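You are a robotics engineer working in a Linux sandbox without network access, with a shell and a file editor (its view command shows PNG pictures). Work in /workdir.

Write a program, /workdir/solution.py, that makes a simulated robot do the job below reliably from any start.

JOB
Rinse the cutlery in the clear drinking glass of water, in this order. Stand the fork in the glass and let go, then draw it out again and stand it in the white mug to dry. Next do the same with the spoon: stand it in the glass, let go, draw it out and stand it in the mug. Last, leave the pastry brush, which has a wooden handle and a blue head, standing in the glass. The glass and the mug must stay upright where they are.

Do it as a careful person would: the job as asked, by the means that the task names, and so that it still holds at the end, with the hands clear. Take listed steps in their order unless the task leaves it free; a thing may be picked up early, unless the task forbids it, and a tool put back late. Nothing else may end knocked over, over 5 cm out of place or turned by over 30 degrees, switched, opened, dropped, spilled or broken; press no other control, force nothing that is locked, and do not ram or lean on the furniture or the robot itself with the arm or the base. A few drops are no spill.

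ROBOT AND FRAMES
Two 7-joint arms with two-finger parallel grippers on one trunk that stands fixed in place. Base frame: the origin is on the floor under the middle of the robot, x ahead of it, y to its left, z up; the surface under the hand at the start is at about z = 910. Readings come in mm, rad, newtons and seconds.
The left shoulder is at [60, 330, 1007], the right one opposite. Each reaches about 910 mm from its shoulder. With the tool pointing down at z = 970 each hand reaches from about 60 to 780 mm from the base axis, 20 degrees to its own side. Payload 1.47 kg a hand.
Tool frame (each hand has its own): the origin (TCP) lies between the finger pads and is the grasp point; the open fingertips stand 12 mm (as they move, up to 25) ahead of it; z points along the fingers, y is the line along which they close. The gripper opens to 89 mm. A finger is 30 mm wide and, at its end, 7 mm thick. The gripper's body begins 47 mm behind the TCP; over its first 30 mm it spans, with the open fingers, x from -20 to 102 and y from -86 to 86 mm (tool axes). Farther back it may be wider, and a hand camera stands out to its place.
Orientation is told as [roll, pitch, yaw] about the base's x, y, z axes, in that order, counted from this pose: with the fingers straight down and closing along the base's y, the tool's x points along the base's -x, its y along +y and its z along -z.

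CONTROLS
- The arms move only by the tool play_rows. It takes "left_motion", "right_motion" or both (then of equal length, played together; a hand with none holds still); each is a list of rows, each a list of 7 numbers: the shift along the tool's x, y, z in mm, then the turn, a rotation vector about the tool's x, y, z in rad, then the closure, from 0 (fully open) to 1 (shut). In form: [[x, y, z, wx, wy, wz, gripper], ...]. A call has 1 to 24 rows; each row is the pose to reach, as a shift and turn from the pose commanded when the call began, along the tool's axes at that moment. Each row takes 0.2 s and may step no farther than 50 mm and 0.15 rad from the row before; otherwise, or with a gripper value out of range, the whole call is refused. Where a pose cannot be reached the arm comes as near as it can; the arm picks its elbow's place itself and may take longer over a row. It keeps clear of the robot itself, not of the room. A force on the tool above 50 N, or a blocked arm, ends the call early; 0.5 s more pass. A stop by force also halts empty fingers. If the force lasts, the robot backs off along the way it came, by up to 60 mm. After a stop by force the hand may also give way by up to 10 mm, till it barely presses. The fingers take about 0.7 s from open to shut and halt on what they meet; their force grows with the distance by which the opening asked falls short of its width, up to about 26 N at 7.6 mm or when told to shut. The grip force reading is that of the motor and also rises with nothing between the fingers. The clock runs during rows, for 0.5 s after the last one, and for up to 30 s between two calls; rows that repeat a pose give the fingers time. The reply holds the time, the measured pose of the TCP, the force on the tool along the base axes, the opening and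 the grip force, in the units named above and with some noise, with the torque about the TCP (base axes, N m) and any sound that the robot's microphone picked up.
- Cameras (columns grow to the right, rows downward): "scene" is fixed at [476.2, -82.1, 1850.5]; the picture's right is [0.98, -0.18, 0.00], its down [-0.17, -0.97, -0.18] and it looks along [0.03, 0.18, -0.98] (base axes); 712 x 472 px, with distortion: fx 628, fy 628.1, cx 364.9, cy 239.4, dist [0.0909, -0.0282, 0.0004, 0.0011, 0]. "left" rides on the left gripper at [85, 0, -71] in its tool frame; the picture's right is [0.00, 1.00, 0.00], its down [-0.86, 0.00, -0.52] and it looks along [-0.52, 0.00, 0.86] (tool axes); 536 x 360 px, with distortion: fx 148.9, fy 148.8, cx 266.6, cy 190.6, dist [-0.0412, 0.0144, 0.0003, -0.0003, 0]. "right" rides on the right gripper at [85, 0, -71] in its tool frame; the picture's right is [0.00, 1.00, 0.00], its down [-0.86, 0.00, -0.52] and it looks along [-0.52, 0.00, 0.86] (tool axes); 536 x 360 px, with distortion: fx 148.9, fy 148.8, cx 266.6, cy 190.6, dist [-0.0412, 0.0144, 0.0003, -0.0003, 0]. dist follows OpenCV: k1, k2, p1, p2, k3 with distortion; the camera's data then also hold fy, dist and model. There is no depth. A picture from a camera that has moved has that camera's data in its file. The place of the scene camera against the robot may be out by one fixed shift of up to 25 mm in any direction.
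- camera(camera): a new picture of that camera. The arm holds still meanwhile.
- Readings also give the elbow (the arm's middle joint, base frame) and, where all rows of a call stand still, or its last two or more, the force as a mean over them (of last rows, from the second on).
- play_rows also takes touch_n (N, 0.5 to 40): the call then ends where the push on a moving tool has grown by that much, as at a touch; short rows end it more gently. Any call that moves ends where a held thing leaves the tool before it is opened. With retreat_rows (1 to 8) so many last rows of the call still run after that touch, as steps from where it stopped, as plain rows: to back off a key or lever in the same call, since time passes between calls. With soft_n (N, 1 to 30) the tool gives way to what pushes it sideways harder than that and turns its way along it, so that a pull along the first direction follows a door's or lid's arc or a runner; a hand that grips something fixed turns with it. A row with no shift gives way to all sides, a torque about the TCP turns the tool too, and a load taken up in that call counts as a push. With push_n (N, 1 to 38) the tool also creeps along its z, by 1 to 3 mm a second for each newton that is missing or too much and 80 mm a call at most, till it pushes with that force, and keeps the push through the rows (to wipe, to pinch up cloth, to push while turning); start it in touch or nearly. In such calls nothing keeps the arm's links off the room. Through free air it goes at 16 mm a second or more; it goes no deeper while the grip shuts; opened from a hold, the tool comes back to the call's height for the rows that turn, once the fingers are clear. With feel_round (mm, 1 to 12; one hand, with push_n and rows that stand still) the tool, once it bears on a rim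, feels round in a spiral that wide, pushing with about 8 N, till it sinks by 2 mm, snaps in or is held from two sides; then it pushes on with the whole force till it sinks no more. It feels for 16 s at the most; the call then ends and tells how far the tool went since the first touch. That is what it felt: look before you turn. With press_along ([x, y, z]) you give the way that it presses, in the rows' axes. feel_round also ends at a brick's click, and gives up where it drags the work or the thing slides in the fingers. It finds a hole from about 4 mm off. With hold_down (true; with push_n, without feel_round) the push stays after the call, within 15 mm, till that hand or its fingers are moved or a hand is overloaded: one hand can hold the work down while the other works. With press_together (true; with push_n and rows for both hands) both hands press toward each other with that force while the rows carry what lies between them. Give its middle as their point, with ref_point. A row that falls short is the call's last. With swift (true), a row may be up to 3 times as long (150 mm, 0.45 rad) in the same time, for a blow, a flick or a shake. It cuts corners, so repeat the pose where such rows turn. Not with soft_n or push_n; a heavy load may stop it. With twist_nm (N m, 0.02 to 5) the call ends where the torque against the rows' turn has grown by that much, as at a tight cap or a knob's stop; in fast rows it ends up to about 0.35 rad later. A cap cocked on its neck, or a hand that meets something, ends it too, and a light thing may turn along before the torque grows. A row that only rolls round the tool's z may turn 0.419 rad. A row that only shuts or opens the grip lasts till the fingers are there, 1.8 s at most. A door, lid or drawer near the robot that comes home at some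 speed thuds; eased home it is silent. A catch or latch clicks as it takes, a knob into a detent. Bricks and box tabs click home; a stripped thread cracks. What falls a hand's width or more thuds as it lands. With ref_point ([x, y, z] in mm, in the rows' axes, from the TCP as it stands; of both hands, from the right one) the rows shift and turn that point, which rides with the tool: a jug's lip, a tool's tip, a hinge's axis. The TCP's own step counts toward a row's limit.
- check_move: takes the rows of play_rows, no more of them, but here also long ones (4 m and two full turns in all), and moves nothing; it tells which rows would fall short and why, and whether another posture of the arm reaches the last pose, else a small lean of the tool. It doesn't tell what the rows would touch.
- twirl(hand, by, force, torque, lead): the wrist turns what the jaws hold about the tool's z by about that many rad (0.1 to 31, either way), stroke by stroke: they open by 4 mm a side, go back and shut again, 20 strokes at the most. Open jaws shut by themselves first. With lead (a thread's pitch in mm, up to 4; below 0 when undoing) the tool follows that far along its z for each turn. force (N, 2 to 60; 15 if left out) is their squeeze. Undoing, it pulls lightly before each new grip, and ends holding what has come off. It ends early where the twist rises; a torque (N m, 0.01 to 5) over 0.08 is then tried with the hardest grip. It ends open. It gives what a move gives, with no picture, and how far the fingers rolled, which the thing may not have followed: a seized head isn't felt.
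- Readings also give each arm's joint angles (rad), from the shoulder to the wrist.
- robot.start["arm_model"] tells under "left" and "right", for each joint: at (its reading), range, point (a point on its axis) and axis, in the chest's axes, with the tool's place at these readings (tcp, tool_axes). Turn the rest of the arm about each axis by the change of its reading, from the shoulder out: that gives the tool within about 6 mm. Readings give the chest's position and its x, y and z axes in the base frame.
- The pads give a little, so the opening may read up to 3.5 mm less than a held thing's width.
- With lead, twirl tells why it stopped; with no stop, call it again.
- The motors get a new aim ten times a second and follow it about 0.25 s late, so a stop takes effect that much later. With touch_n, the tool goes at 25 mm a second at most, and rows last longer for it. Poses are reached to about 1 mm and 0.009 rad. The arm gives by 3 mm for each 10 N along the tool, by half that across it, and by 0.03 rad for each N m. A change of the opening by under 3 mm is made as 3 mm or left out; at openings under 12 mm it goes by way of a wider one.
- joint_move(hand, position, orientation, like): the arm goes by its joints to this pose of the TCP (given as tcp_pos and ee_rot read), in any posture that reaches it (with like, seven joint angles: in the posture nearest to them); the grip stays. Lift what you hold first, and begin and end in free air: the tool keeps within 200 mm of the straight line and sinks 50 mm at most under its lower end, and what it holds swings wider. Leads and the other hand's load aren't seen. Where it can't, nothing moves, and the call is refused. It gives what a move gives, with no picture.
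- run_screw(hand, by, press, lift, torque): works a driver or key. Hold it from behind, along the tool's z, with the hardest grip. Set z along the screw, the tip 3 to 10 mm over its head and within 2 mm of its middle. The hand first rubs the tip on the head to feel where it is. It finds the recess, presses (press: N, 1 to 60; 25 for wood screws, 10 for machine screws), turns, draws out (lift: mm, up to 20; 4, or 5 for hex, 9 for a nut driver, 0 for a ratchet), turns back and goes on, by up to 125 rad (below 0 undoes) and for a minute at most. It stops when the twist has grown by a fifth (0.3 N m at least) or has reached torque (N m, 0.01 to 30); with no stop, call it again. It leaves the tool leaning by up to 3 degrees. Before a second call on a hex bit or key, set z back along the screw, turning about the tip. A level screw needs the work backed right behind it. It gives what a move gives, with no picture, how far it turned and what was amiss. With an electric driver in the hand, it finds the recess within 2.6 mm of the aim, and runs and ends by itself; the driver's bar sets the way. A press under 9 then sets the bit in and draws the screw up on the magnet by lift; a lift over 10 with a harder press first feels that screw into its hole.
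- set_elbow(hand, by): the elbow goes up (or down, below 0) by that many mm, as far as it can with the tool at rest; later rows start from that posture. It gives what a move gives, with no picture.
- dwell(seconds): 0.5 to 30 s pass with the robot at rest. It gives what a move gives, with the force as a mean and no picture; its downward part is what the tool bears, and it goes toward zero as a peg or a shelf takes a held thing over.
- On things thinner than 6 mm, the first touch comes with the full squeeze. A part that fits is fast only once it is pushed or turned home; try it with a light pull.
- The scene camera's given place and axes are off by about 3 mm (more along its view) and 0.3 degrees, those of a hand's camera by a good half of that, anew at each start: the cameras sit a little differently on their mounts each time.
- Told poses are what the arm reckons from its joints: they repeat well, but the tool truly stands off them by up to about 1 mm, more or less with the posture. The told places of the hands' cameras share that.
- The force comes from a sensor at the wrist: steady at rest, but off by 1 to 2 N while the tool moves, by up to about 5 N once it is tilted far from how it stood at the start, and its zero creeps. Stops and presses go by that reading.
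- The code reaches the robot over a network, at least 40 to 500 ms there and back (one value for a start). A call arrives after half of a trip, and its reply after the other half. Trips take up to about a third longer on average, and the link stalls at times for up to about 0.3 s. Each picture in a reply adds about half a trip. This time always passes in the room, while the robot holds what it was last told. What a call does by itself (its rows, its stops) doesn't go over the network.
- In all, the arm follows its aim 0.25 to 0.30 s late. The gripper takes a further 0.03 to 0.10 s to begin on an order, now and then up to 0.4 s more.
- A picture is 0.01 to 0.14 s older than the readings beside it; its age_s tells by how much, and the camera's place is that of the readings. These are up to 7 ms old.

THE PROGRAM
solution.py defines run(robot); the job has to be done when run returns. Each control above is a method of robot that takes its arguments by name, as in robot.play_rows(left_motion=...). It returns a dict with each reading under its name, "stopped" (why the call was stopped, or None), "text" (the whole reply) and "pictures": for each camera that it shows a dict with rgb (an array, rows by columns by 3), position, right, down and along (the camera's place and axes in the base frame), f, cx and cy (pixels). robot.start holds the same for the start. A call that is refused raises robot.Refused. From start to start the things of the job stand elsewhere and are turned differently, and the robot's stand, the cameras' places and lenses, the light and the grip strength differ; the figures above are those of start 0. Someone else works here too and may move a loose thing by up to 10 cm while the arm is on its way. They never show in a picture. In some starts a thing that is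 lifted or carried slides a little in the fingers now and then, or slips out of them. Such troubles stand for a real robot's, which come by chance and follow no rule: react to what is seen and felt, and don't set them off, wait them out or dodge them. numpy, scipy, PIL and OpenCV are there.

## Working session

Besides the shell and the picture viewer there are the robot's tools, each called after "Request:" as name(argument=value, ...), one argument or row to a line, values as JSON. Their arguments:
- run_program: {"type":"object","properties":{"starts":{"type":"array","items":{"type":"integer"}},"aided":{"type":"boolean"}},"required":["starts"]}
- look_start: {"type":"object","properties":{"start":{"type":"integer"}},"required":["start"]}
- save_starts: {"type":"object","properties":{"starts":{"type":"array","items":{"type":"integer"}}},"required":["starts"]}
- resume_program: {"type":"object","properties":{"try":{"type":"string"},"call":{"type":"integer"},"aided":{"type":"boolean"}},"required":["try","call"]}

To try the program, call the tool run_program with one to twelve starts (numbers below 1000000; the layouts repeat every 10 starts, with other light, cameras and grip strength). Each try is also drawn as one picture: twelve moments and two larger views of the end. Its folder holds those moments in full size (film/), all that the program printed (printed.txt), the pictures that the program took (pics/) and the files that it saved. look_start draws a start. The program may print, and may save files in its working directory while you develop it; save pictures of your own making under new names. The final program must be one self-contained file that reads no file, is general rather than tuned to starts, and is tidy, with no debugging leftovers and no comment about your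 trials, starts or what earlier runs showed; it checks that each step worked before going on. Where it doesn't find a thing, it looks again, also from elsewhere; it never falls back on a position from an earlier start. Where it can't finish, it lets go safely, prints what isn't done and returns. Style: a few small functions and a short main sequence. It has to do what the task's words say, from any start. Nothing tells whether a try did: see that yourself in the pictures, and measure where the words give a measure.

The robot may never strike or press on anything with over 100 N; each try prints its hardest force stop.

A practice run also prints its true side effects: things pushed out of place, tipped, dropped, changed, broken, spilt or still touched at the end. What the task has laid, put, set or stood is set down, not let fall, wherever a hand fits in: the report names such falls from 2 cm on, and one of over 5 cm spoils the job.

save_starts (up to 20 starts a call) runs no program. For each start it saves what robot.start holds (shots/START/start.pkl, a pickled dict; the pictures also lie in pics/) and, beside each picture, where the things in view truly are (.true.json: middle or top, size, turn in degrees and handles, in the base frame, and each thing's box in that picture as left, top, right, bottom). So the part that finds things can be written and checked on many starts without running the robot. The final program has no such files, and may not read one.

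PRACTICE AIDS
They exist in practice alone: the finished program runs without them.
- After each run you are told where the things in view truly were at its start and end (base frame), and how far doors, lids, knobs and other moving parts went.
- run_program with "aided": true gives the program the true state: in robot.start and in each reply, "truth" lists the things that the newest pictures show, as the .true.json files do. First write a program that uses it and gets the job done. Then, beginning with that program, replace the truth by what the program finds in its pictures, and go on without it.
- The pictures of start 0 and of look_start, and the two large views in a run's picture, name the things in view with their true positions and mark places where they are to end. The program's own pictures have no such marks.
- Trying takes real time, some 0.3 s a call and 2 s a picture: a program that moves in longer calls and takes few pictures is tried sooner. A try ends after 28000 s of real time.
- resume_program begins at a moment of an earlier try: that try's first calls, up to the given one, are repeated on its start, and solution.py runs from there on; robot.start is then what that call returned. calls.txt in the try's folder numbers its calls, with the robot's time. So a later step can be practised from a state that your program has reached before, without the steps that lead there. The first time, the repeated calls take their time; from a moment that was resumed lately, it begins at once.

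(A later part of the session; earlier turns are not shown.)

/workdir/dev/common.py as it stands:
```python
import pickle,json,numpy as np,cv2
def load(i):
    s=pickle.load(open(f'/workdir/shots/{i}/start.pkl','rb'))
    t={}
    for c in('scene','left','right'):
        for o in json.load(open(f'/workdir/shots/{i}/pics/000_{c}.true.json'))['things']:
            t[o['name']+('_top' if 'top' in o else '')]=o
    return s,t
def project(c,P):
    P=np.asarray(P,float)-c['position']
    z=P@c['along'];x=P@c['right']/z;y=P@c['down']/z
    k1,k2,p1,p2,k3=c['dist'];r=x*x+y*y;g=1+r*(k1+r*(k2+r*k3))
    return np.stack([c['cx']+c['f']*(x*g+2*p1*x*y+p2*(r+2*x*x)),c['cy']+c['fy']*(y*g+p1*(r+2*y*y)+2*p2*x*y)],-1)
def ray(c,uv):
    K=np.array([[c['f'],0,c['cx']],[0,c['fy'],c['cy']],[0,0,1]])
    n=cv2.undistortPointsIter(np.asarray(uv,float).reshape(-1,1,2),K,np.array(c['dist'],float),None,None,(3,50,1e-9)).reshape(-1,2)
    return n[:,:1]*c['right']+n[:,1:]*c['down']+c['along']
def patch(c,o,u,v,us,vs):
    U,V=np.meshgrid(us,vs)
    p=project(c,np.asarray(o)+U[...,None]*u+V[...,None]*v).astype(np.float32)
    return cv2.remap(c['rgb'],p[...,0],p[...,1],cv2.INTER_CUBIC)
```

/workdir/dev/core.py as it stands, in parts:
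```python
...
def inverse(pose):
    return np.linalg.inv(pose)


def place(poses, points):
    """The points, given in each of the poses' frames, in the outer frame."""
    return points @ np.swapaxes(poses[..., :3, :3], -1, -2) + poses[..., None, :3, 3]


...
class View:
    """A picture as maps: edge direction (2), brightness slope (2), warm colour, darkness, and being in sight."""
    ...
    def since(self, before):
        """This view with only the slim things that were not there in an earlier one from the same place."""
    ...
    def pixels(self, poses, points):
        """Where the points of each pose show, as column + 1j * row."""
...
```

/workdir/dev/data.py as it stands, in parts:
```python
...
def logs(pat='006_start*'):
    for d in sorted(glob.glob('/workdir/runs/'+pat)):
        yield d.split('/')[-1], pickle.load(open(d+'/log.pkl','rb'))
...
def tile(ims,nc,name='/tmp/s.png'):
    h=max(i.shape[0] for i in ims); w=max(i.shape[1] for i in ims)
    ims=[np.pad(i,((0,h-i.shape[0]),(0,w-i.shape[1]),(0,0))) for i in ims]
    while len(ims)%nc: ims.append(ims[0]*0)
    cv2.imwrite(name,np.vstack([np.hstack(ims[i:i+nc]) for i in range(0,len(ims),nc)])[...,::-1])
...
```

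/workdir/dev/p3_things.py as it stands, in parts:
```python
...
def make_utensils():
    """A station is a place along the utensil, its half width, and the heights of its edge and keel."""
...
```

```bash
cd /workdir/runs; cat 010_start41/debug.txt; echo; echo =========; cat 010_start43/debug.txt; ls 010_start41
```

```text
seek ['', 'glass'] call 0 t 0
    go left 0 of 2 [ 250.  330. 1190.] q [-0.4 -1.1 -0.   2.3  0.3  1.7 -0.9] calls 5 cpu 0.0
    go right 0 of 2 [ 250. -330. 1190.] q [-0.4 -1.1 -0.   2.3  0.3  1.7 -0.9] calls 8 cpu 0.3
    find glass [0] 330 True grade 0.93 rivals [0.6] [568. 131.] err [10.  8.] cpu 0.2
seek ['', 'mug'] call 14 t 16
    find mug [1] 330 True grade 0.79 rivals [0.3] [ 590. -131.] err [11.  3.] cpu 0.2
seek ['', 'fork'] call 15 t 16
    find fork [2] 330 True grade 0.56 rivals [0.44, 0.36] [494.  66.] err (array([-11.,  10.]), 0) cpu 4.6
seek ['', 'spoon'] call 16 t 16
    find spoon [3] 330 True grade 0.54 rivals [0.45, 0.37] [400.  60.] err (array([-7., 12.]), 2) cpu 4.4
seek ['', 'pastry brush'] call 17 t 16
    find pastry brush [4] 330 True grade 0.87 rivals [0.42, 0.32] [ 439. -148.] err (array([6., 8.]), 0) cpu 3.4
pick ['', 'fork'] call 18 t 16
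    go right 13 of 120 [ 493.   51. 1056.] q [0.7 0.2 0.  1.5 0.1 1.3 2.3] calls 7 cpu 0.5
    find glass [5] 28 False grade 0.28 rivals []  err  cpu 0.0
    find mug [5] 28 False grade 0.00 rivals []  err  cpu 0.0
    find fork [5] 125 True grade 0.51 rivals [0.4, 0.37] [483.  56.] err (array([0., 0.]), 0) cpu 0.8
    go right 13 of 120 [ 482.   41. 1056.] q [0.7 0.2 0.  1.6 0.1 1.2 2.3] calls 1 cpu 0.2
    find glass [6] 28 False grade 0.42 rivals []  err  cpu 0.0
    find mug [6] 28 False grade 0.08 rivals []  err  cpu 0.0
    find fork [6] 125 True grade 0.52 rivals [0.4, 0.37] [483.  55.] err (array([ 1., -0.]), 1) cpu 0.7
    touch right {'step': 0.8, 'touch': 3} left [ 0.4 -0.2  5.9] [-0.1  0.1  0.2]
    take right 8.4 [-0.1 -0.6  0.8]
hand_over ['right', 'left'] call 33 t 59
    go right 100 of 216 [ 479.  -25. 1094.] q [ 0.4 -0.2 -0.   2.2  1.   0.9  1.6] calls 3 cpu 0.5
    go left 98 of 228 [ 380.   75. 1086.] q [ 0.6 -0.8  0.1  2.8 -1.   0.4  1.3] calls 3 cpu 0.1
    hold right fork 8 grade 0.31 eye [-121. -131.  116.] change [[-0.0, -0.0], [-0.0, -1.0]] err [[0.0, 0.0, -1.0], [1.0, 1.0, -2.0]] prior err [[0.0, 0.0, 0.0], [0.0, 1.0, 1.0]]
    go left 0 of 3 [ 513.  176. 1090.] q [-0.3  0.2  0.1  1.9  1.3  1.8 -2.2] calls 6 cpu 0.3
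    take left 11.2 [0.1 0.1 0. ]
stand ['left', 'glass'] call 54 t 91
    go left 50 of 132 [ 509.  233. 1191.] q [-0.1 -0.4 -0.   2.1  1.   1.2 -1.5] calls 5 cpu 0.6
    go right 145 of 228 [ 482.   46. 1075.] q [ 1.3 -0.  -0.6  2.5 -0.2 -0.6  0.1] calls 5 cpu 0.4
    hold left fork 10 grade 0.35 eye [ -30. -159.  103.] change [[1.0, -0.0], [1.0, -1.0]] err [[1.0, -0.0, -1.0], [1.0, -0.0, -0.0]] prior err [[-1.0, -0.0, 0.0], [-1.0, -0.0, 1.0]]
    find glass [10, 11] 125 True grade 0.58 rivals [0.24] [558. 124.] err [-0.  1.] cpu 0.2
    touch left {'step': 0.8, 'touch': 2.5} left [-0.2 -0.3 15. ] [ 0.1 -0.1  0.5]
    find glass [12, 13] 125 True grade 0.55 rivals [0.19] [558. 124.] err [0. 1.] cpu 0.2
    standing fork 12 True grade 0.20 err [[-1.  1. -1.]]
draw_out ['left', 'fork'] call 77 t 126
    go left 1 of 3 [ 484.  253. 1091.] q [-0.2 -0.4 -0.1  2.5  1.3  1.1 -1.9] calls 1 cpu 0.1
    take left 11.2 [ 0.1 -0.4  0.3]
stand ['left', 'mug'] call 82 t 136
    NO ROUTE left
    go right 0 of 2 [ 250. -330. 1190.] q [-0.4 -1.1 -0.   2.3  0.3  1.7 -0.9] calls 9 cpu 0.3
    go left 100 of 132 [ 458. -131. 1184.] q [ 1.2  0.1 -0.1  1.7 -1.1  1.1  1.6] calls 18 cpu 0.9
    go right 161 of 228 [ 515. -260. 1142.] q [-0.2 -0.4 -0.   2.2  1.1  1.2 -1.7] calls 4 cpu 0.4
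    hold left fork 15 grade 0.31 eye [-146. -145.   36.] change [[0.0, 1.0], [0.0, -0.0]] err [[7.0, 0.0, -2.0], [6.0, -0.0, 2.0]] prior err [[-0.0, 0.0, -1.0], [-0.0, -0.0, 0.0]]
    find mug [15, 16] 125 True grade 0.55 rivals [0.12] [ 579. -134.] err [-0. -0.] cpu 0.2
    touch left {'step': 0.8, 'touch': 2.5} left [-0.3  0.1 15.2] [ 0.2 -0.3  1.1]
    find mug [17, 18] 125 True grade 0.75 rivals [0.15] [ 579. -133.] err [-0.  1.] cpu 0.2
    standing fork 17 True grade 0.24 err [[ 1.  2. -2.]]
pick ['', 'spoon'] call 117 t 188
    go left 0 of 2 [ 250.  330. 1190.] q [-0.4 -1.1 -0.   2.3  0.3  1.7 -0.9] calls 7 cpu 0.3
    go right 0 of 120 [ 401.   55. 1055.] q [ 0.8  0.1  0.   1.6  0.   1.4 -1. ] calls 4 cpu 0.5
    find glass [19] 28 True grade 0.87 rivals [0.25] [559. 123.] err [1. 0.] cpu 0.1
    find mug [19] 28 False grade 0.31 rivals []  err  cpu 0.0
    find spoon [19] 125 True grade 0.56 rivals [0.41, 0.38] [391.  53.] err (array([-3.,  1.]), 1) cpu 0.7
    go right 0 of 120 [ 392.   48. 1055.] q [ 0.9  0.1  0.   1.7  0.   1.4 -0.9] calls 1 cpu 0.2
    find glass [20] 28 True grade 0.85 rivals [0.24] [559. 123.] err [1. 0.] cpu 0.1
    find mug [20] 28 False grade 0.34 rivals []  err  cpu 0.0
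    find spoon [20] 125 True grade 0.53 rivals [0.4, 0.37] [390.  49.] err (array([1., 0.]), -1) cpu 0.8
    touch right {'step': 0.8, 'touch': 3} left [0.3 0.1 6.1] [ 0.2 -0.3  0.5]
    take right 0.0 [ 0.  -0.3 -0.1]
  TROUBLE the right hand missed the spoon call 135
pick ['', 'spoon'] call 137 t 226
    go right 0 of 120 [ 391.   44. 1055.] q [ 0.8  0.1  0.   1.7  0.   1.4 -0.9] calls 1 cpu 0.2
    find glass [21] 28 True grade 0.78 rivals [0.26] [559. 124.] err [1. 1.] cpu 0.1
    find mug [21] 28 False grade 0.31 rivals []  err  cpu 0.0
    find spoon [21] 125 True grade 0.50 rivals [0.4, 0.29] [463.  65.] err (array([-6., -0.]), -1) cpu 0.8
    go right 16 of 120 [ 458.   37. 1057.] q [ 0.7  0.1  0.   1.8  0.1  1.1 -1.3] calls 1 cpu 0.2
    find glass [22] 28 True grade 0.91 rivals [0.26] [558. 124.] err [-0.  1.] cpu 0.1
    find mug [22] 28 False grade 0.15 rivals []  err  cpu 0.0
    find spoon [22] 125 True grade 0.47 rivals [0.31, 0.32] [465.  60.] err (array([ 1., -0.]), -1) cpu 0.8
    touch right {'step': 0.8, 'touch': 3} left [0.2 0.1 6. ] [-0.4 -0.3  0.5]
    take right 8.0 [ 0.2 -0.4 -0.5]
hand_over ['right', 'left'] call 146 t 246
    go right 122 of 216 [ 503.   26. 1089.] q [ 0.3  0.1  0.1  1.8  0.9  1.2 -1.7] calls 3 cpu 0.6
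    go left 121 of 228 [ 373.   72. 1062.] q [ 1.1 -0.4  0.1  2.5 -1.3  1.3  2.1] calls 5 cpu 0.1
    hold right spoon 24 grade 0.17 eye [ -77. -162.  109.] change [[-0.0, 2.0], [0.0, -4.0]] err [[0.0, 2.0, -2.0], [-0.0, -2.0, 4.0]] prior err [[0.0, 2.0, -2.0], [-0.0, -2.0, 4.0]]
  TROUBLE the spoon does not show well in the right hand call 158
hand_over ['right', 'left'] call 158 t 262
    go right 122 of 216 [ 503.   27. 1093.] q [ 0.3  0.1  0.1  1.8  0.9  1.2 -1.7] calls 1 cpu 0.2
    go left 121 of 228 [ 373.   72. 1062.] q [ 1.1 -0.4  0.1  2.5 -1.3  1.3  2.1] calls 3 cpu 0.4
    hold right spoon 26 grade 0.20 eye [ -76. -162.  110.] change [[-1.0, 2.0], [-0.0, -2.0]] err [[1.0, 0.0, -2.0], [0.0, -0.0, 2.0]] prior err [[1.0, 0.0, -2.0], [0.0, -0.0, 2.0]]
  TROUBLE the spoon does not show well in the right hand call 166
hand_over ['right', 'left'] call 166 t 272
    go right 124 of 216 [ 477.   29. 1093.] q [ 0.5 -0.1  0.   2.1  0.9  0.8 -1.4] calls 2 cpu 0.2
    go left 97 of 228 [ 374.  134. 1062.] q [ 0.9 -1.  -0.2  3.  -1.8  0.6  1.8] calls 3 cpu 0.1
    hold right spoon 28 grade 0.20 eye [-107. -163.   93.] change [[0.0, -0.0], [0.0, 1.0]] err [[7.0, 1.0, -2.0], [7.0, -0.0, -6.0]] prior err [[-0.0, 1.0, 0.0], [-0.0, -0.0, -1.0]]
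    go left 0 of 3 [ 514.  232. 1088.] q [-0.4  0.3  0.1  1.9  1.2  1.9 -2.2] calls 7 cpu 0.3
    take left 12.0 [ 0.5 -0.1  0.9]
stand ['left', 'glass'] call 187 t 302
    go left 94 of 132 [ 493.  236. 1179.] q [-0.1 -0.5 -0.   2.3  1.1  1.2 -1.6] calls 5 cpu 0.6
    go right 145 of 228 [ 472.   38. 1075.] q [ 1.3 -0.1 -0.6  2.6 -0.1 -0.6  0. ] calls 4 cpu 0.4
    hold left spoon 30 grade 0.36 eye [ -28. -159.  120.] change [[-0.0, -2.0], [0.0, -19.0]] err [[-1.0, -0.0, -2.0], [-1.0, -0.0, 1.0]] prior err [[0.0, -0.0, 2.0], [-2.0, -0.0, 19.0]]
    find glass [30, 31] 125 True grade 0.59 rivals [0.28] [557. 123.] err [-1.  0.] cpu 0.2
    touch left {'step': 0.8, 'touch': 2.5} left [0.1 0.6 9.3] [0.  0.1 1.4]
    find glass [32, 33] 125 True grade 0.49 rivals [0.18] [562. 119.] err [1. 1.] cpu 0.2
    standing spoon 32 False grade 0.12 err [[-1.  2. -0.]]
  TROUBLE the spoon does not show in the glass call 209
seek ['', 'spoon'] call 209 t 338
    go left 0 of 2 [ 250.  330. 1190.] q [-0.4 -1.1 -0.   2.3  0.3  1.7 -0.9] calls 3 cpu 0.0
  TROUBLE stopped (right hand): the arm was blocked (forearm on something outside); the commanded pose is now the measured one call 221
seek ['', 'spoon'] call 221 t 358
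    go right 0 of 2 [ 250. -330. 1190.] q [-0.4 -1.1 -0.   2.3  0.3  1.7 -0.9] calls 5 cpu 0.0
    go left 17 of 26 [ 581.   -0. 1178.] q [ 0.8  0.4 -0.1  1.2 -0.6  1.5  1.3] calls 8 cpu 0.3
    standing spoon 34 False grade 0.13 err [[-1.  2. -0.]]
    find spoon [34] 330 False grade 0.36 rivals []  err  cpu 4.1
    go left 1 of 2 [ 250.  330. 1190.] q [-0.5 -1.  -0.   2.2  0.4  1.8 -1.2] calls 6 cpu 0.3
    go right 11 of 26 [ 315.   11. 1178.] q [ 1.3 -0.3 -0.   1.9 -0.7  1.5  1.6] calls 7 cpu 0.4
    standing spoon 35 False grade 0.16 err [[-1.  2. -0.]]
    find spoon [35] 330 False grade 0.32 rivals []  err  cpu 4.1
    go right 0 of 2 [ 250. -330. 1190.] q [-0.4 -1.1 -0.   2.3  0.3  1.7 -0.9] calls 9 cpu 0.3
    go left 0 of 26 [ 470.  384. 1127.] q [-0.6  0.   0.   1.7  0.8  1.9 -2.1] calls 4 cpu 0.0
    standing spoon 36 False grade 0.16 err [[-1.  2. -0.]]
    find spoon [36] 330 True grade 0.43 rivals [0.42, 0.29] [ 462. -247.] err (array([ 13., 400.]), -130) cpu 4.1
pick ['', 'spoon'] call 263 t 422
    go left 1 of 2 [ 250.  330. 1190.] q [-0.5 -1.  -0.   2.2  0.4  1.8 -1.2] calls 4 cpu 0.0
    go right 60 of 120 [ 447. -244. 1055.] q [ 0.2 -0.3 -0.   2.1  0.   1.3  0.4] calls 5 cpu 0.5
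    find glass [37] 28 False grade 0.00 rivals []  err  cpu 0.0
    find mug [37] 28 True grade 0.52 rivals [0.32] [ 576. -134.] err [-3.  0.] cpu 0.1
    find spoon [37] 125 False grade 0.36 rivals []  err  cpu 0.6
  TROUBLE the spoon is not where it was call 274
seek ['', 'spoon'] call 276 t 445
    go right 13 of 26 [ 540.  -70. 1178.] q [ 0.7 -0.2 -0.   1.9 -0.5  0.9  0.8] calls 3 cpu 0.3
    find spoon [38] 330 False grade 0.38 rivals []  err  cpu 3.3
    go right 0 of 2 [ 250. -330. 1190.] q [-0.4 -1.1 -0.   2.3  0.3  1.7 -0.9] calls 5 cpu 0.3
    find spoon [39] 330 False grade 0.36 rivals []  err  cpu 4.3
    go left 8 of 26 [ 526.  192. 1127.] q [ 0.4 -0.5 -0.1  2.5  0.5  0.3 -0.7] calls 4 cpu 0.0
    find spoon [40] 330 False grade 0.36 rivals []  err  cpu 4.1
    go left 0 of 2 [ 250.  330. 1190.] q [-0.4 -1.1 -0.   2.3  0.3  1.7 -0.9] calls 3 cpu 0.0
    go right 11 of 26 [ 315.   11. 1178.] q [ 1.3 -0.3 -0.   1.9 -0.7  1.5  1.6] calls 7 cpu 0.3
    find spoon [41] 330 False grade 0.32 rivals []  err  cpu 4.2
    go right 0 of 2 [ 250. -330. 1190.] q [-0.4 -1.1 -0.   2.3  0.3  1.7 -0.9] calls 8 cpu 0.3
    go left 7 of 26 [ 357.  273. 1178.] q [-0.2 -0.9 -0.   2.4  0.5  1.3 -1. ] calls 1 cpu 0.0
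    find spoon [42] 330 False grade 0.37 rivals []  err  cpu 3.9
  TROUBLE the spoon is not to be seen call 312
seek ['', 'spoon'] call 312 t 508
    go left 1 of 2 [ 250.  330. 1190.] q [-0.5 -1.  -0.   2.2  0.4  1.8 -1.2] calls 1 cpu 0.0
    go right 9 of 26 [ 561.   10. 1178.] q [ 0.9  0.3 -0.1  1.2 -0.6  1.5  1.4] calls 7 cpu 0.3
    find spoon [43] 330 False grade 0.40 rivals []  err  cpu 3.6
    go right 1 of 2 [ 250. -330. 1190.] q [-0.5 -1.  -0.   2.2  0.4  1.8 -1.2] calls 8 cpu 0.3
    find spoon [44] 330 False grade 0.36 rivals []  err  cpu 3.9
    go left 15 of 26 [ 565.   39. 1178.] q [ 0.8  0.1 -0.1  1.6 -0.6  1.2  1.1] calls 4 cpu 0.0
    find spoon [45] 330 False grade 0.34 rivals []  err  cpu 3.6
    go left 0 of 2 [ 250.  330. 1190.] q [-0.4 -1.1 -0.   2.3  0.3  1.7 -0.9] calls 5 cpu 0.0
    go right 21 of 26 [ 390. -169. 1178.] q [-0.3 -0.8  0.3  2.2  0.8  1.4 -1.2] calls 1 cpu 0.0
    find spoon [46] 330 False grade 0.39 rivals []  err  cpu 3.4
    go right 1 of 2 [ 250. -330. 1190.] q [-0.5 -1.  -0.   2.2  0.4  1.8 -1.2] calls 1 cpu 0.0
    go left 0 of 26 [ 470.  384. 1127.] q [-0.6  0.   0.   1.7  0.8  1.9 -2.1] calls 5 cpu 0.0
    find spoon [47] 330 False grade 0.42 rivals []  err  cpu 4.0
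  TROUBLE the spoon is not to be seen call 349
seek ['', 'spoon'] call 349 t 575
    go left 0 of 2 [ 250.  330. 1190.] q [-0.4 -1.1 -0.   2.3  0.3  1.7 -0.9] calls 5 cpu 0.0
    go right 13 of 26 [ 540.  -70. 1178.] q [ 0.7 -0.2 -0.   1.9 -0.5  0.9  0.8] calls 5 cpu 0.3
    find spoon [48] 330 False grade 0.38 rivals []  err  cpu 4.1
    go right 0 of 2 [ 250. -330. 1190.] q [-0.4 -1.1 -0.   2.3  0.3  1.7 -0.9] calls 6 cpu 0.3
    find spoon [49] 330 False grade 0.36 rivals []  err  cpu 4.3
    go left 13 of 26 [ 560.   80. 1178.] q [ 0.6 -0.1 -0.   1.8 -0.4  0.9  0.8] calls 4 cpu 0.0
    find spoon [50] 330 False grade 0.38 rivals []  err  cpu 3.8
    go left 1 of 2 [ 250.  330. 1190.] q [-0.5 -1.  -0.   2.2  0.4  1.8 -1.2] calls 4 cpu 0.0
    go right 20 of 26 [ 358. -224. 1127.] q [-0.1 -1.  -0.   2.6  0.9  1.2 -1.4] calls 1 cpu 0.0
    find spoon [51] 330 False grade 0.36 rivals []  err  cpu 3.9
    go right 0 of 2 [ 250. -330. 1190.] q [-0.4 -1.1 -0.   2.3  0.3  1.7 -0.9] calls 1 cpu 0.0
    go left 7 of 26 [ 357.  273. 1178.] q [-0.2 -0.9 -0.   2.4  0.5  1.3 -1. ] calls 1 cpu 0.0
    find spoon [52] 330 False grade 0.37 rivals []  err  cpu 4.4
  TROUBLE the spoon is not to be seen call 381
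seek ['', 'spoon'] call 381 t 637
    go left 1 of 2 [ 250.  330. 1190.] q [-0.5 -1.  -0.   2.2  0.4  1.8 -1.2] calls 1 cpu 0.0
    go right 15 of 26 [ 545. -111. 1178.] q [ 0.5 -0.3 -0.   2.  -0.2  0.8  0.3] calls 8 cpu 0.3
    find spoon [53] 330 False grade 0.42 rivals []  err  cpu 3.7
    go right 0 of 2 [ 250. -330. 1190.] q [-0.4 -1.1 -0.   2.3  0.3  1.7 -0.9] calls 5 cpu 0.3
    find spoon [54] 330 False grade 0.36 rivals []  err  cpu 3.8
    go left 16 of 26 [ 526.  -32. 1127.] q [ 1.1  0.2 -0.1  1.5 -0.9  1.4  1.7] calls 5 cpu 0.0
    find spoon [55] 330 False grade 0.31 rivals []  err  cpu 4.1
    go left 0 of 2 [ 250.  330. 1190.] q [-0.4 -1.1 -0.   2.3  0.3  1.7 -0.9] calls 5 cpu 0.0
    go right 11 of 26 [ 315.   11. 1178.] q [ 1.3 -0.3 -0.   1.9 -0.7  1.5  1.6] calls 7 cpu 0.3
    find spoon [56] 330 False grade 0.33 rivals []  err  cpu 3.9
    go right 1 of 2 [ 250. -330. 1190.] q [-0.5 -1.  -0.   2.2  0.4  1.8 -1.2] calls 6 cpu 0.3
    go left 15 of 26 [ 315.  119. 1178.] q [ 1.1 -0.7  0.   2.2 -0.6  1.5  1.4] calls 5 cpu 0.0
    find spoon [57] 330 False grade 0.32 rivals []  err  cpu 3.7
  TROUBLE the spoon is not to be seen call 428
seek ['', 'spoon'] call 428 t 723
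    go left 0 of 2 [ 250.  330. 1190.] q [-0.4 -1.1 -0.   2.3  0.3  1.7 -0.9] calls 5 cpu 0.0
    go right 16 of 26 [ 506. -182. 1127.] q [-0.1 -0.6  0.3  2.5  0.9  0.5 -0.9] calls 3 cpu 0.0
    find spoon [58] 330 False grade 0.42 rivals []  err  cpu 4.0
    go right 1 of 2 [ 250. -330. 1190.] q [-0.5 -1.  -0.   2.2  0.4  1.8 -1.2] calls 3 cpu 0.0
    find spoon [59] 330 False grade 0.36 rivals []  err  cpu 4.3
    go left 13 of 26 [ 560.   80. 1178.] q [ 0.6 -0.1 -0.   1.8 -0.4  0.9  0.8] calls 4 cpu 0.0
    find spoon [60] 330 False grade 0.36 rivals []  err  cpu 3.5
    go left 1 of 2 [ 250.  330. 1190.] q [-0.5 -1.  -0.   2.2  0.4  1.8 -1.2] calls 4 cpu 0.0
    go right 11 of 26 [ 315.   11. 1178.] q [ 1.3 -0.3 -0.   1.9 -0.7  1.5  1.6] calls 7 cpu 0.3
    find spoon [61] 330 False grade 0.33 rivals []  err  cpu 3.8
    go right 0 of 2 [ 250. -330. 1190.] q [-0.4 -1.1 -0.   2.3  0.3  1.7 -0.9] calls 6 cpu 0.3
    go left 4 of 26 [ 358.  354. 1127.] q [-0.7 -0.7 -0.   2.4  0.9  1.7 -1.8] calls 2 cpu 0.0
    find spoon [62] 330 False grade 0.39 rivals []  err  cpu 3.5
  TROUBLE the spoon is not to be seen call 467
    go left 0 of 2 [ 250.  330. 1190.] q [-0.4 -1.1 -0.   2.3  0.3  1.7 -0.9] calls 2 cpu 0.0
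END calls 469 cpu 154

=========
seek ['', 'glass'] call 0 t 0
    go left 0 of 2 [ 250.  330. 1190.] q [-0.4 -1.1 -0.   2.3  0.3  1.7 -0.9] calls 5 cpu 0.0
    go right 0 of 2 [ 250. -330. 1190.] q [-0.4 -1.1 -0.   2.3  0.3  1.7 -0.9] calls 8 cpu 0.3
    find glass [0] 330 True grade 0.84 rivals [0.31] [881. 104.] err [19.  6.] cpu 0.2
seek ['', 'mug'] call 14 t 16
    find mug [1] 330 True grade 0.85 rivals [0.22] [606. -22.] err  cpu 0.2
seek ['', 'fork'] call 15 t 16
    find fork [2] 330 True grade 0.53 rivals [0.44, 0.34] [545. 236.] err (array([-20.,   4.]), -1) cpu 4.8
seek ['', 'spoon'] call 16 t 16
    find spoon [3] 330 True grade 0.48 rivals [0.34, 0.32] [403. 251.] err (array([-2., 14.]), 3) cpu 4.4
seek ['', 'pastry brush'] call 17 t 16
    find pastry brush [4] 330 True grade 0.84 rivals [0.38, 0.37] [413. -71.] err (array([12., -6.]), 0) cpu 3.4
pick ['', 'fork'] call 18 t 16
    go right 24 of 120 [ 519.  215. 1053.] q [ 0.9  0.6 -0.   1.1 -0.1  1.1  0.2] calls 8 cpu 0.4
    find glass [5] 28 False grade 0.00 rivals []  err  cpu 0.0
    find mug [5] 28 True grade 0.73 rivals [0.22] [587. -20.] err [-3.  4.] cpu 0.1
    find fork [5] 125 True grade 0.50 rivals [0.36, 0.39] [527. 228.] err (array([-1., -1.]), -1) cpu 0.7
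    go right 24 of 120 [ 501.  206. 1053.] q [ 0.9  0.5 -0.   1.2 -0.1  1.1  0.2] calls 1 cpu 0.1
    find glass [6] 28 False grade 0.00 rivals []  err  cpu 0.0
    find mug [6] 28 True grade 0.79 rivals [0.17] [587. -21.] err [-3.  3.] cpu 0.1
    find fork [6] 125 True grade 0.52 rivals [0.4, 0.41] [526. 227.] err (array([ 1., -1.]), -1) cpu 0.7
    touch right {'step': 0.8, 'touch': 3} left [0.1 0.1 5.5] [0.1 0.2 0.8]
    take right 8.0 [-0.1  0.2  0.6]
hand_over ['right', 'left'] call 34 t 59
    go right 100 of 216 [ 477.  -34. 1084.] q [ 0.4 -0.2 -0.1  2.3  1.2  0.9 -1.8] calls 5 cpu 0.5
    go left 98 of 228 [ 380.   75. 1086.] q [ 0.6 -0.8  0.1  2.8 -1.   0.4  1.3] calls 3 cpu 0.1
    hold right fork 8 grade 0.29 eye [-117. -131.  113.] change [[-1.0, 3.0], [-0.0, -1.0]] err [[-2.0, 1.0, 1.0], [-2.0, -2.0, 3.0]] prior err [[1.0, 1.0, -3.0], [0.0, -2.0, 1.0]]
    go left 0 of 3 [ 513.  174. 1094.] q [-0.3  0.2  0.1  1.9  1.3  1.8 -2.2] calls 6 cpu 0.3
    take left 11.2 [ 1.  -0.2 -0.3]
stand ['left', 'glass'] call 57 t 92
    go left 97 of 132 [ 766.  170. 1180.] q [ 0.4  0.3 -0.3  1.6  1.   0.4 -1.1] calls 8 cpu 0.5
    go right 139 of 228 [ 698.   -1. 1138.] q [ 0.1  0.3  0.5  1.9  0.2 -0.3 -0.3] calls 3 cpu 0.4
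    hold left fork 10 grade 0.17 eye [-152. -219.   -7.] change [[1.0, -1.0], [1.0, -0.0]] err [[-1.0, 0.0, 1.0], [-1.0, -0.0, 0.0]] prior err [[-1.0, 0.0, 1.0], [-1.0, -0.0, 0.0]]
  TROUBLE the fork does not show well in the left hand call 71
stand ['left', 'glass'] call 71 t 109
    go left 97 of 132 [ 767.  170. 1182.] q [ 0.4  0.3 -0.3  1.6  1.   0.4 -1.1] calls 5 cpu 0.5
    go right 139 of 228 [ 698.   -1. 1138.] q [ 0.1  0.3  0.5  1.9  0.2 -0.3 -0.3] calls 3 cpu 0.4
    hold left fork 12 grade 0.14 eye [-153. -220.   -9.] change [[-0.0, 2.0], [0.0, -1.0]] err [[0.0, 1.0, -2.0], [-0.0, 0.0, 1.0]] prior err [[0.0, 1.0, -2.0], [-0.0, 0.0, 1.0]]
  TROUBLE the fork does not show well in the left hand call 82
stand ['left', 'glass'] call 82 t 120
    go left 97 of 132 [ 765.  171. 1181.] q [ 0.4  0.3 -0.3  1.6  1.   0.4 -1.1] calls 3 cpu 0.5
    go right 139 of 228 [ 698.   -1. 1138.] q [ 0.1  0.3  0.5  1.9  0.2 -0.3 -0.3] calls 3 cpu 0.3
    hold left fork 14 grade 0.15 eye [-152. -219.   -7.] change [[1.0, -1.0], [0.0, 2.0]] err [[-1.0, -0.0, 1.0], [-0.0, 0.0, -2.0]] prior err [[-1.0, -0.0, 1.0], [-0.0, 0.0, -2.0]]
  TROUBLE the fork does not show well in the left hand call 91
stand ['left', 'glass'] call 91 t 129
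    go left 97 of 132 [ 766.  170. 1182.] q [ 0.4  0.3 -0.3  1.6  1.   0.4 -1.1] calls 6 cpu 0.5
    go right 139 of 228 [ 698.   -1. 1138.] q [ 0.1  0.3  0.5  1.9  0.2 -0.3 -0.3] calls 3 cpu 0.4
    hold left fork 16 grade 0.13 eye [-129. -220.   -7.] change [[-0.0, 0.0], [-0.0, -0.0]] err [[-22.0, 1.0, -1.0], [-22.0, 1.0, -2.0]] prior err [[0.0, 1.0, -0.0], [0.0, 1.0, 0.0]]
    find glass [16, 17] 125 True grade 0.50 rivals [0.28] [860. 100.] err [-2.  2.] cpu 0.2
    touch left {'step': 0.8, 'touch': 2.5} left [-0.2  0.4  9.9] [-0.4  0.5  0.7]
    find glass [18, 19] 125 True grade 0.49 rivals [0.33] [866.  98.] err [4. 0.] cpu 0.2
    standing fork 18 False grade 0.15 err [[0. 2. 0.]]
  TROUBLE the fork does not show in the glass call 113
seek ['', 'fork'] call 113 t 162
    go left 0 of 2 [ 250.  330. 1190.] q [-0.4 -1.1 -0.   2.3  0.3  1.7 -0.9] calls 6 cpu 0.3
    go right 0 of 2 [ 250. -330. 1190.] q [-0.4 -1.1 -0.   2.3  0.3  1.7 -0.9] calls 6 cpu 0.3
    find fork [20] 330 False grade 0.42 rivals []  err  cpu 4.1
    go left 6 of 26 [ 562.  238. 1127.] q [ 0.1 -0.3 -0.   2.2  1.   0.7 -1.4] calls 3 cpu 0.0
    standing fork 21 True grade 0.37 err [[0. 2. 0.]]
draw_out ['left', 'fork'] call 130 t 186
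    go left 2 of 3 [ 737.  173. 1091.] q [ 0.4  0.2 -0.2  1.8  1.7  0.3 -1.8] calls 3 cpu 0.0
    take left 11.2 [-0.5 -0.8  0.1]
stand ['left', 'mug'] call 137 t 198
    go left 58 of 132 [ 477.  -61. 1193.] q [ 1.2  0.1 -0.1  1.6 -1.   1.4  1.6] calls 9 cpu 0.6
    go right 163 of 228 [ 481. -203. 1141.] q [ 0.  -0.5 -0.1  2.5  1.4  1.  -1.8] calls 3 cpu 0.1
    hold left fork 23 grade 0.39 eye [-171. -161.  -92.] change [[-0.0, 0.0], [-0.0, 0.0]] err [[0.0, -1.0, -3.0], [0.0, -1.0, -3.0]] prior err [[0.0, -1.0, -0.0], [0.0, -1.0, -0.0]]
    find mug [23, 24] 125 True grade 0.65 rivals [0.12] [589. -20.] err [-1.  4.] cpu 0.2
    touch left {'step': 0.8, 'touch': 2.5} left [-0.  -0.1 15.4] [-0.1 -0.2  1.1]
    find mug [25, 26] 125 True grade 0.77 rivals [0.12] [589. -22.] err [-1.  2.] cpu 0.2
    standing fork 25 False grade 0.15 err [[ 1. -2. -2.]]
  TROUBLE the fork does not show in the mug call 162
seek ['', 'fork'] call 162 t 234
    go left 0 of 2 [ 250.  330. 1190.] q [-0.4 -1.1 -0.   2.3  0.3  1.7 -0.9] calls 7 cpu 0.3
    go right 0 of 2 [ 250. -330. 1190.] q [-0.4 -1.1 -0.   2.3  0.3  1.7 -0.9] calls 3 cpu 0.0
    find fork [27] 330 False grade 0.42 rivals []  err  cpu 4.3
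    go left 8 of 26 [ 526.  192. 1127.] q [ 0.4 -0.5 -0.1  2.5  0.5  0.3 -0.7] calls 3 cpu 0.0
    standing fork 28 False grade 0.20 err [[ 1. -2. -2.]]
    find fork [28] 330 False grade 0.41 rivals []  err  cpu 4.2
    go left 0 of 2 [ 250.  330. 1190.] q [-0.4 -1.1 -0.   2.3  0.3  1.7 -0.9] calls 3 cpu 0.0
    go right 23 of 26 [ 429. -185. 1178.] q [ 0.  -0.5 -0.   2.1  0.6  1.4 -1.4] calls 3 cpu 0.0
    standing fork 29 False grade 0.19 err [[ 1. -2. -2.]]
    find fork [29] 330 True grade 0.49 rivals [0.4, 0.3] [434. 368.] err (array([389., 152.]), 67) cpu 4.0
pick ['', 'fork'] call 184 t 268
    go right 111 of 120 [ 414.  296. 1054.] q [ 1.   0.6  0.   1.1  0.   1.1 -0.5] calls 6 cpu 0.4
    find glass [30] 28 True grade 0.49 rivals [0.36] [855. 100.] err [-9.  3.] cpu 0.1
    find mug [30] 28 False grade 0.00 rivals []  err  cpu 0.0
    find fork [30] 125 False grade 0.39 rivals []  err  cpu 0.6
  TROUBLE the fork is not where it was call 192
seek ['', 'fork'] call 192 t 283
    go right 0 of 2 [ 250. -330. 1190.] q [-0.4 -1.1 -0.   2.3  0.3  1.7 -0.9] calls 7 cpu 0.3
    go left 7 of 26 [ 357.  273. 1178.] q [-0.2 -0.9 -0.   2.4  0.5  1.3 -1. ] calls 1 cpu 0.0
    find fork [31] 330 True grade 0.46 rivals [0.64, 0.34, 0.34] [ 475. -158.] err (array([-100., -121.]), -15) cpu 4.2
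pick ['', 'fork'] call 201 t 295
    go left 0 of 2 [ 250.  330. 1190.] q [-0.4 -1.1 -0.   2.3  0.3  1.7 -0.9] calls 1 cpu 0.0
    go right 0 of 120 [ 470. -159. 1055.] q [ 0.4 -0.1 -0.   1.9  0.   1.3 -2.8] calls 5 cpu 0.5
    find glass [32] 28 False grade 0.00 rivals []  err  cpu 0.0
    find mug [32] 28 False grade 0.51 rivals []  err  cpu 0.0
    find fork [32] 125 False grade 0.42 rivals []  err  cpu 0.7
  TROUBLE the fork is not where it was call 209
seek ['', 'fork'] call 209 t 310
    go right 13 of 26 [ 540.  -70. 1178.] q [ 0.7 -0.2 -0.   1.9 -0.5  0.9  0.8] calls 5 cpu 0.0
    find fork [33] 330 True grade 0.48 rivals [0.39, 0.47] [ 360. -102.] err (array([-210.,   50.]), 13) cpu 3.8
pick ['', 'fork'] call 215 t 319
    go right 0 of 2 [ 250. -330. 1190.] q [-0.4 -1.1 -0.   2.3  0.3  1.7 -0.9] calls 5 cpu 0.3
  TROUBLE the left arm has no clear way call 221
pick ['', 'fork'] call 221 t 331
  TROUBLE the left arm has no clear way call 222
pick ['', 'fork'] call 222 t 333
  TROUBLE the left arm has no clear way call 223
pick ['', 'fork'] call 223 t 334
  TROUBLE the left arm has no clear way call 224
pick ['', 'fork'] call 224 t 336
  TROUBLE the left arm has no clear way call 225
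pick ['', 'fork'] call 225 t 338
  TROUBLE the left arm has no clear way call 226
pick ['', 'fork'] call 226 t 339
  TROUBLE the left arm has no clear way call 227
pick ['', 'fork'] call 227 t 341
  TROUBLE the left arm has no clear way call 228
    go left 1 of 2 [ 250.  330. 1190.] q [-0.5 -1.  -0.   2.2  0.4  1.8 -1.2] calls 1 cpu 0.0
END calls 229 cpu 59
calls.txt
debug.txt
film
film.png
log.pkl
pics
printed.txt
solution.py
```

```bash
cd /workdir/dev; cat > v1.py <<'E'
from data import *
import sys
def vw(l): return View(l['picture'],l['arms'])
def overlay(im,v,th,pose,col,scale,outl=None):
    o=(outl or th.outline)(place(inverse(pose),v.eye[None])[0]); o=o[o[:,6]>0]
    for p in v.pixels(pose[None],o[:,:3])[0][::2]: cv2.circle(im,(int((p.real+.5)*scale),int((p.imag+.5)*scale)),0,col,-1)
U={u.name:u for u in make_utensils()}
ims=[]
for name,L in logs(sys.argv[1]):
    for n,l in enumerate(L):
        for c in l['calls']:
            if c[0]==sys.argv[2] and (len(sys.argv)<4 or str(n) in sys.argv[3].split(',')):
                u=U[c[1]]; v=vw(l); 
                pose=c[4]@c[5] if c[0]=='hold' else c[5]
                s=v.since(vw(L[c[2]])) if c[2] is not None else v
                p=v.pixels(pose[None],u.spine[[30 if c[0]=='hold' else 18]])[0,0]
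                x0=int(np.clip(p.real-90,0,536-180)); y0=int(np.clip(p.imag-80,0,360-160))
                cr=lambda a:cv2.resize(a[y0:y0+160,x0:x0+180],None,fx=2,fy=2,interpolation=cv2.INTER_CUBIC)
                a=cr(l['picture']['rgb']); b=cr(L[c[2]]['picture']['rgb']) if c[2] is not None else a*0
                m=s.maps[0]; d=np.uint8(np.clip(np.dstack([np.hypot(m[...,0],m[...,1]),m[...,5].clip(0),1-m[...,6]])*255,0,255))
                cv2.putText(a,name[-2:]+' %d'%n,(3,14),0,.5,(255,255,0),1)
                ims+=[a,b,cr(d)]
tile(ims[:30],6)
E
python v1.py '010_start4*' hold 8,24,30,10,16
```

```text
(no output)
```

View /tmp/s.png

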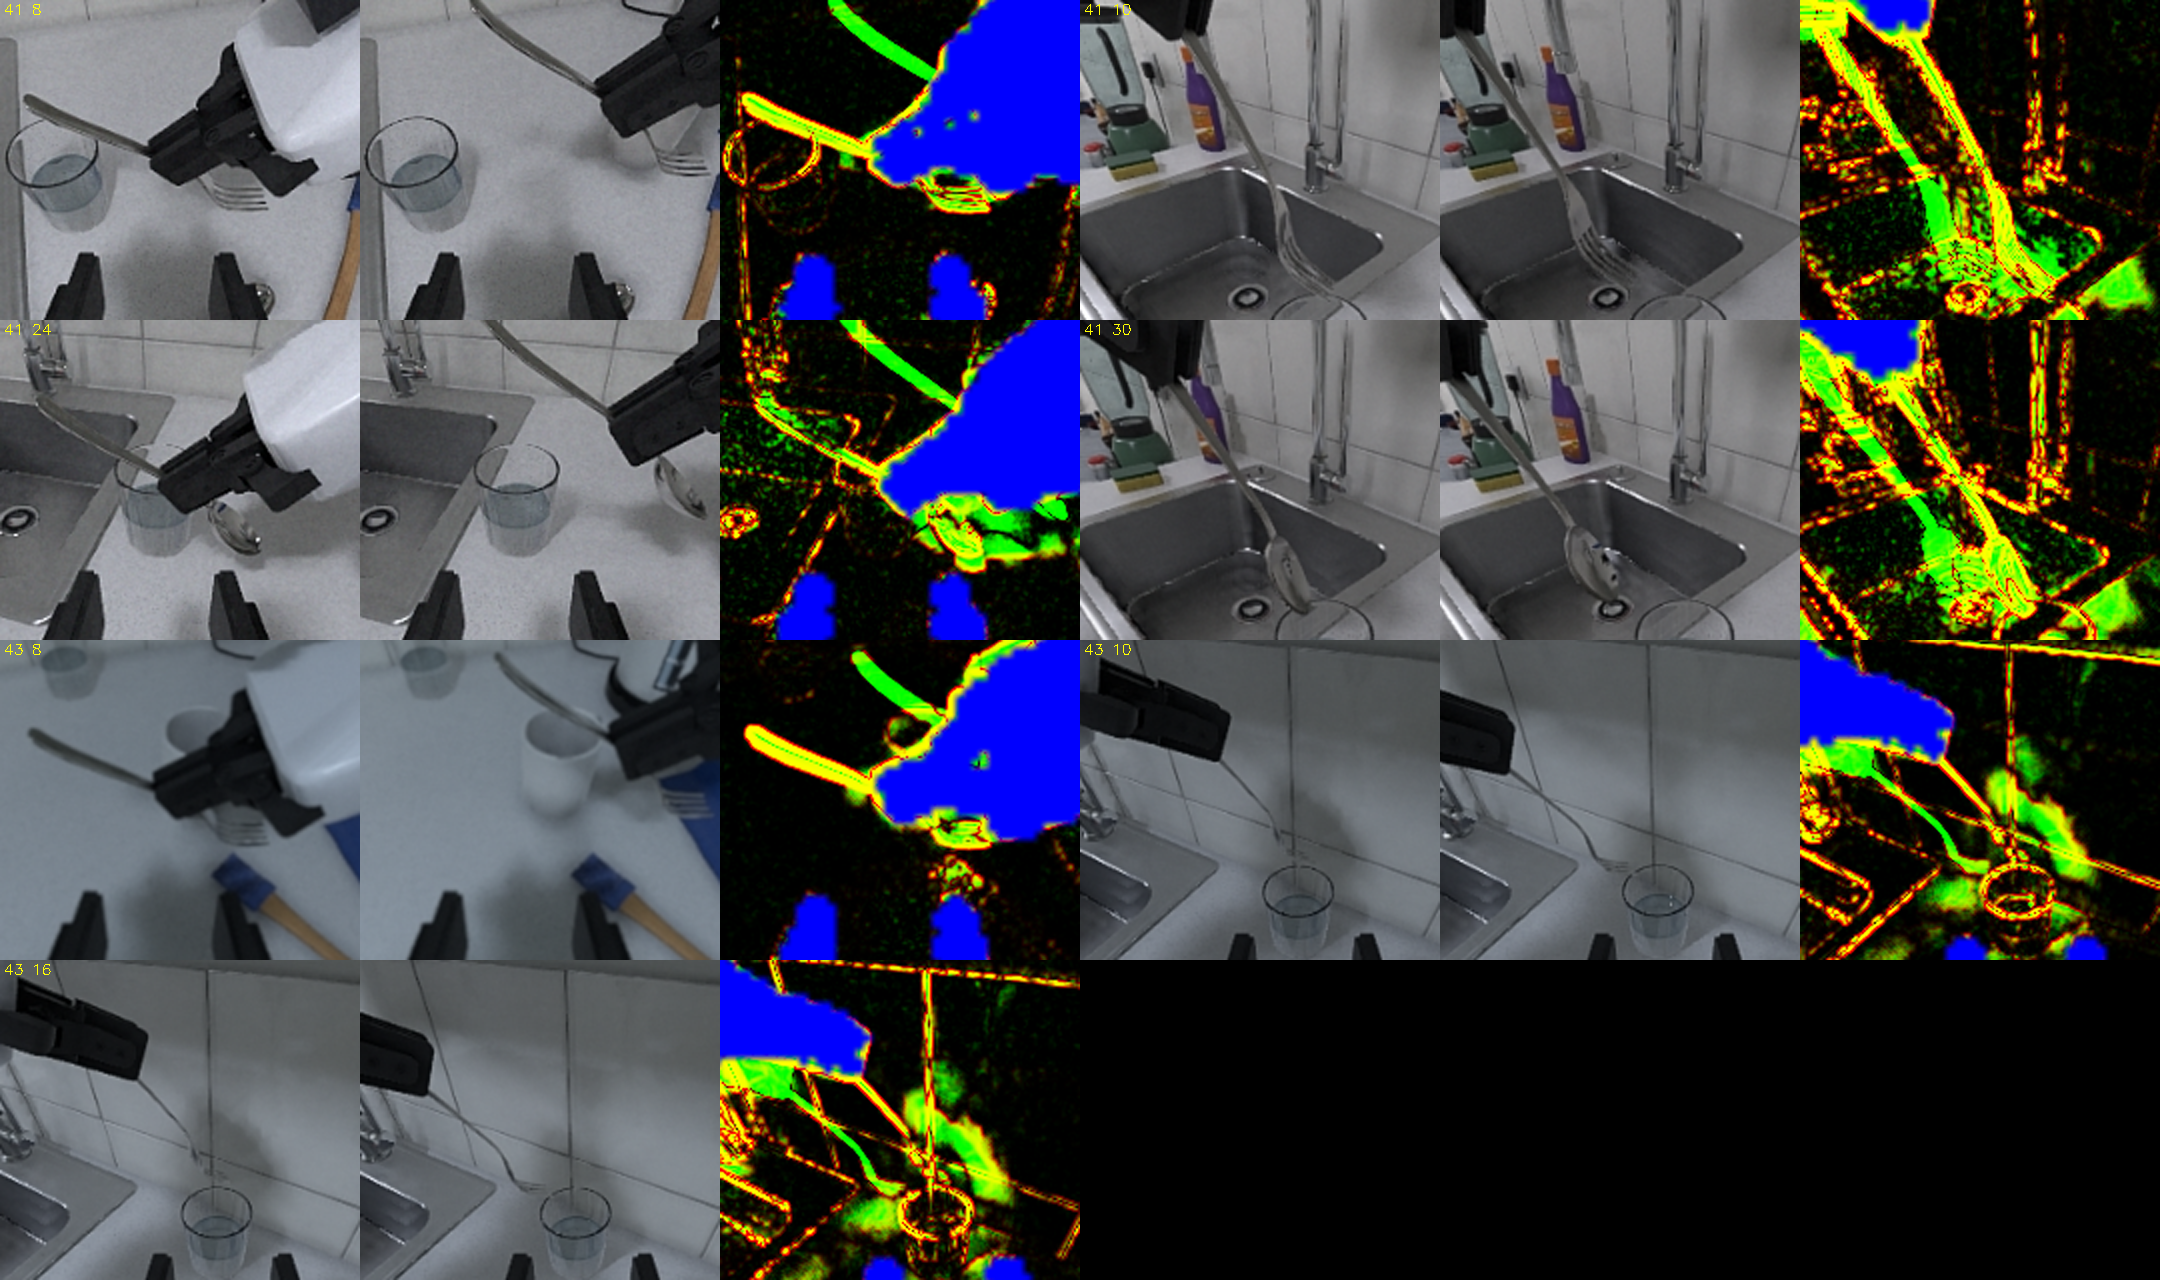

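```bash
cd /workdir/dev; cat > v2.py <<'E'
from data import *
for name,L in logs('010_start4*'):
    for n,l in enumerate(L):
        for c in l['calls']:
            if c[0] in('hold','standing') and c[2] is not None:
                a,b=l['picture'],L[c[2]]['picture']
                ga,gb=[np.float32(np.log(cv2.GaussianBlur(p['rgb'].mean(2),(0,0),1)+8)) for p in(a,b)]
                pts=cv2.goodFeaturesToTrack(gb,150,0.02,8)
                ua,ub=[np.uint8(np.clip((g-np.median(g))*80+128,0,255)) for g in (ga,gb)]
                q,st,_=cv2.calcOpticalFlowPyrLK(ub,ua,pts,None,winSize=(11,11),maxLevel=1)
                d=(q-pts)[st[:,0]>0,0]
                print(name,n,c[0],'dpos',(np.array(a['position'])-b['position']).round(2),'dalong',((np.array(a['along'])-b['along'])*1000).round(1),'age',a.get('age_s'),b.get('age_s'),'flow',np.median(d,0).round(2),np.median(np.abs(d-np.median(d,0)),0).round(2))
print(a.keys())
E
python v2.py
```

```text
010_start41 8 hold dpos [0.2 0.4 0.2] dalong [-0.2  0.1  0. ] age 0.024 0.046 flow [ 0.07 -0.  ] [0.17 0.16]
010_start41 10 hold dpos [0.2 0.2 0. ] dalong [-0.4  0.2 -0.2] age 0.03 0.031 flow [0.07 0.06] [0.12 0.1 ]
010_start41 12 standing dpos [0. 0. 0.] dalong [-0.1  0.  -0.1] age 0.04 0.03 flow [-0.   -0.05] [0.18 0.22]
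010_start41 15 hold dpos [-0.4 -0.3  0. ] dalong [ 0.8 -0.6 -0.1] age 0.043 0.021 flow [-0.12 -0.09] [0.26 0.25]
010_start41 17 standing dpos [0. 0. 0.] dalong [-0.1  0.1  0. ] age 0.036 0.043 flow [ 0.08 -0.02] [0.51 0.44]
010_start41 24 hold dpos [0.2 0.4 0.1] dalong [-0.7  0.6 -0.4] age 0.033 0.021 flow [0.07 0.  ] [0.25 0.16]
010_start41 26 hold dpos [-0.1 -0.1  0.1] dalong [-0.5  0.8 -0.2] age 0.049 0.037 flow [ 0.16 -0.01] [0.32 0.14]
010_start41 28 hold dpos [ 0.1 -0.2  0.3] dalong [0.2 0.2 0.2] age 0.022 0.044 flow [0.01 0.09] [0.23 0.18]
010_start41 30 hold dpos [ 0.2 -0.2  0.2] dalong [-0.1  0.1  0. ] age 0.045 0.039 flow [0.02 0.04] [0.09 0.1 ]
010_start41 32 standing dpos [0.  0.2 0. ] dalong [-0.1  0.1  0. ] age 0.032 0.045 flow [ 0.09 -0.01] [0.19 0.21]
010_start43 8 hold dpos [0.2 0.4 0.3] dalong [-0.4 -0.2 -0.1] age 0.025 0.022 flow [0.01 0.06] [0.14 0.1 ]
010_start43 10 hold dpos [-0.1 -0.3  0.8] dalong [0.8 0.7 1. ] age 0.035 0.02 flow [0.08 0.09] [0.27 0.27]
010_start43 12 hold dpos [-0.8  1.1  0. ] dalong [-0.8  1.3  0. ] age 0.05 0.022 flow [ 0.68 -0.03] [0.69 0.31]
010_start43 14 hold dpos [ 0.   0.1 -0.1] dalong [-0.6  0.9 -0.1] age 0.039 0.047 flow [0.14 0.04] [0.17 0.13]
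010_start43 16 hold dpos [-0.5  1.  -0.4] dalong [-0.3 -0.2 -0.3] age 0.023 0.028 flow [ 0.14 -0.04] [0.22 0.22]
010_start43 18 standing dpos [-0.1  0.1 -0.1] dalong [-0.2  0.2 -0.1] age 0.026 0.023 flow [ 0.06 -0.08] [0.34 0.28]
010_start43 23 hold dpos [ 0.1 -0.5 -0.2] dalong [ 1.1 -0.7 -0.1] age 0.029 0.037 flow [-0.54 -0.22] [0.58 0.56]
010_start43 25 standing dpos [-0.1 -0.2 -0.2] dalong [0.1 0.1 0.2] age 0.035 0.029 flow [ 0.12 -0.14] [0.61 0.59]
dict_keys(['position', 'right', 'down', 'along', 'f', 'cx', 'cy', 'fy', 'dist', 'model', 'age_s', 'rgb'])
```

```bash
cd /workdir/dev; cat > v3.py <<'E'
from data import *
D=dict(logs('010_start4*'))
ims=[]
for name,a,b in (('010_start43',10,9),('010_start41',10,9)):
    L=D[name]; A,B=[np.float32(L[k]['picture']['rgb']) for k in (a,b)]
    d=np.log(cv2.GaussianBlur(A,(0,0),.7)+8)-np.log(cv2.GaussianBlur(B,(0,0),.7)+8); d-=np.median(d)
    ims+=[cv2.resize(np.uint8(x),None,fx=1.8,fy=1.8) for x in (A,np.clip(128+500*d,0,255))]
tile(ims,2)
E
python v3.py
```

```text
(no output)
```

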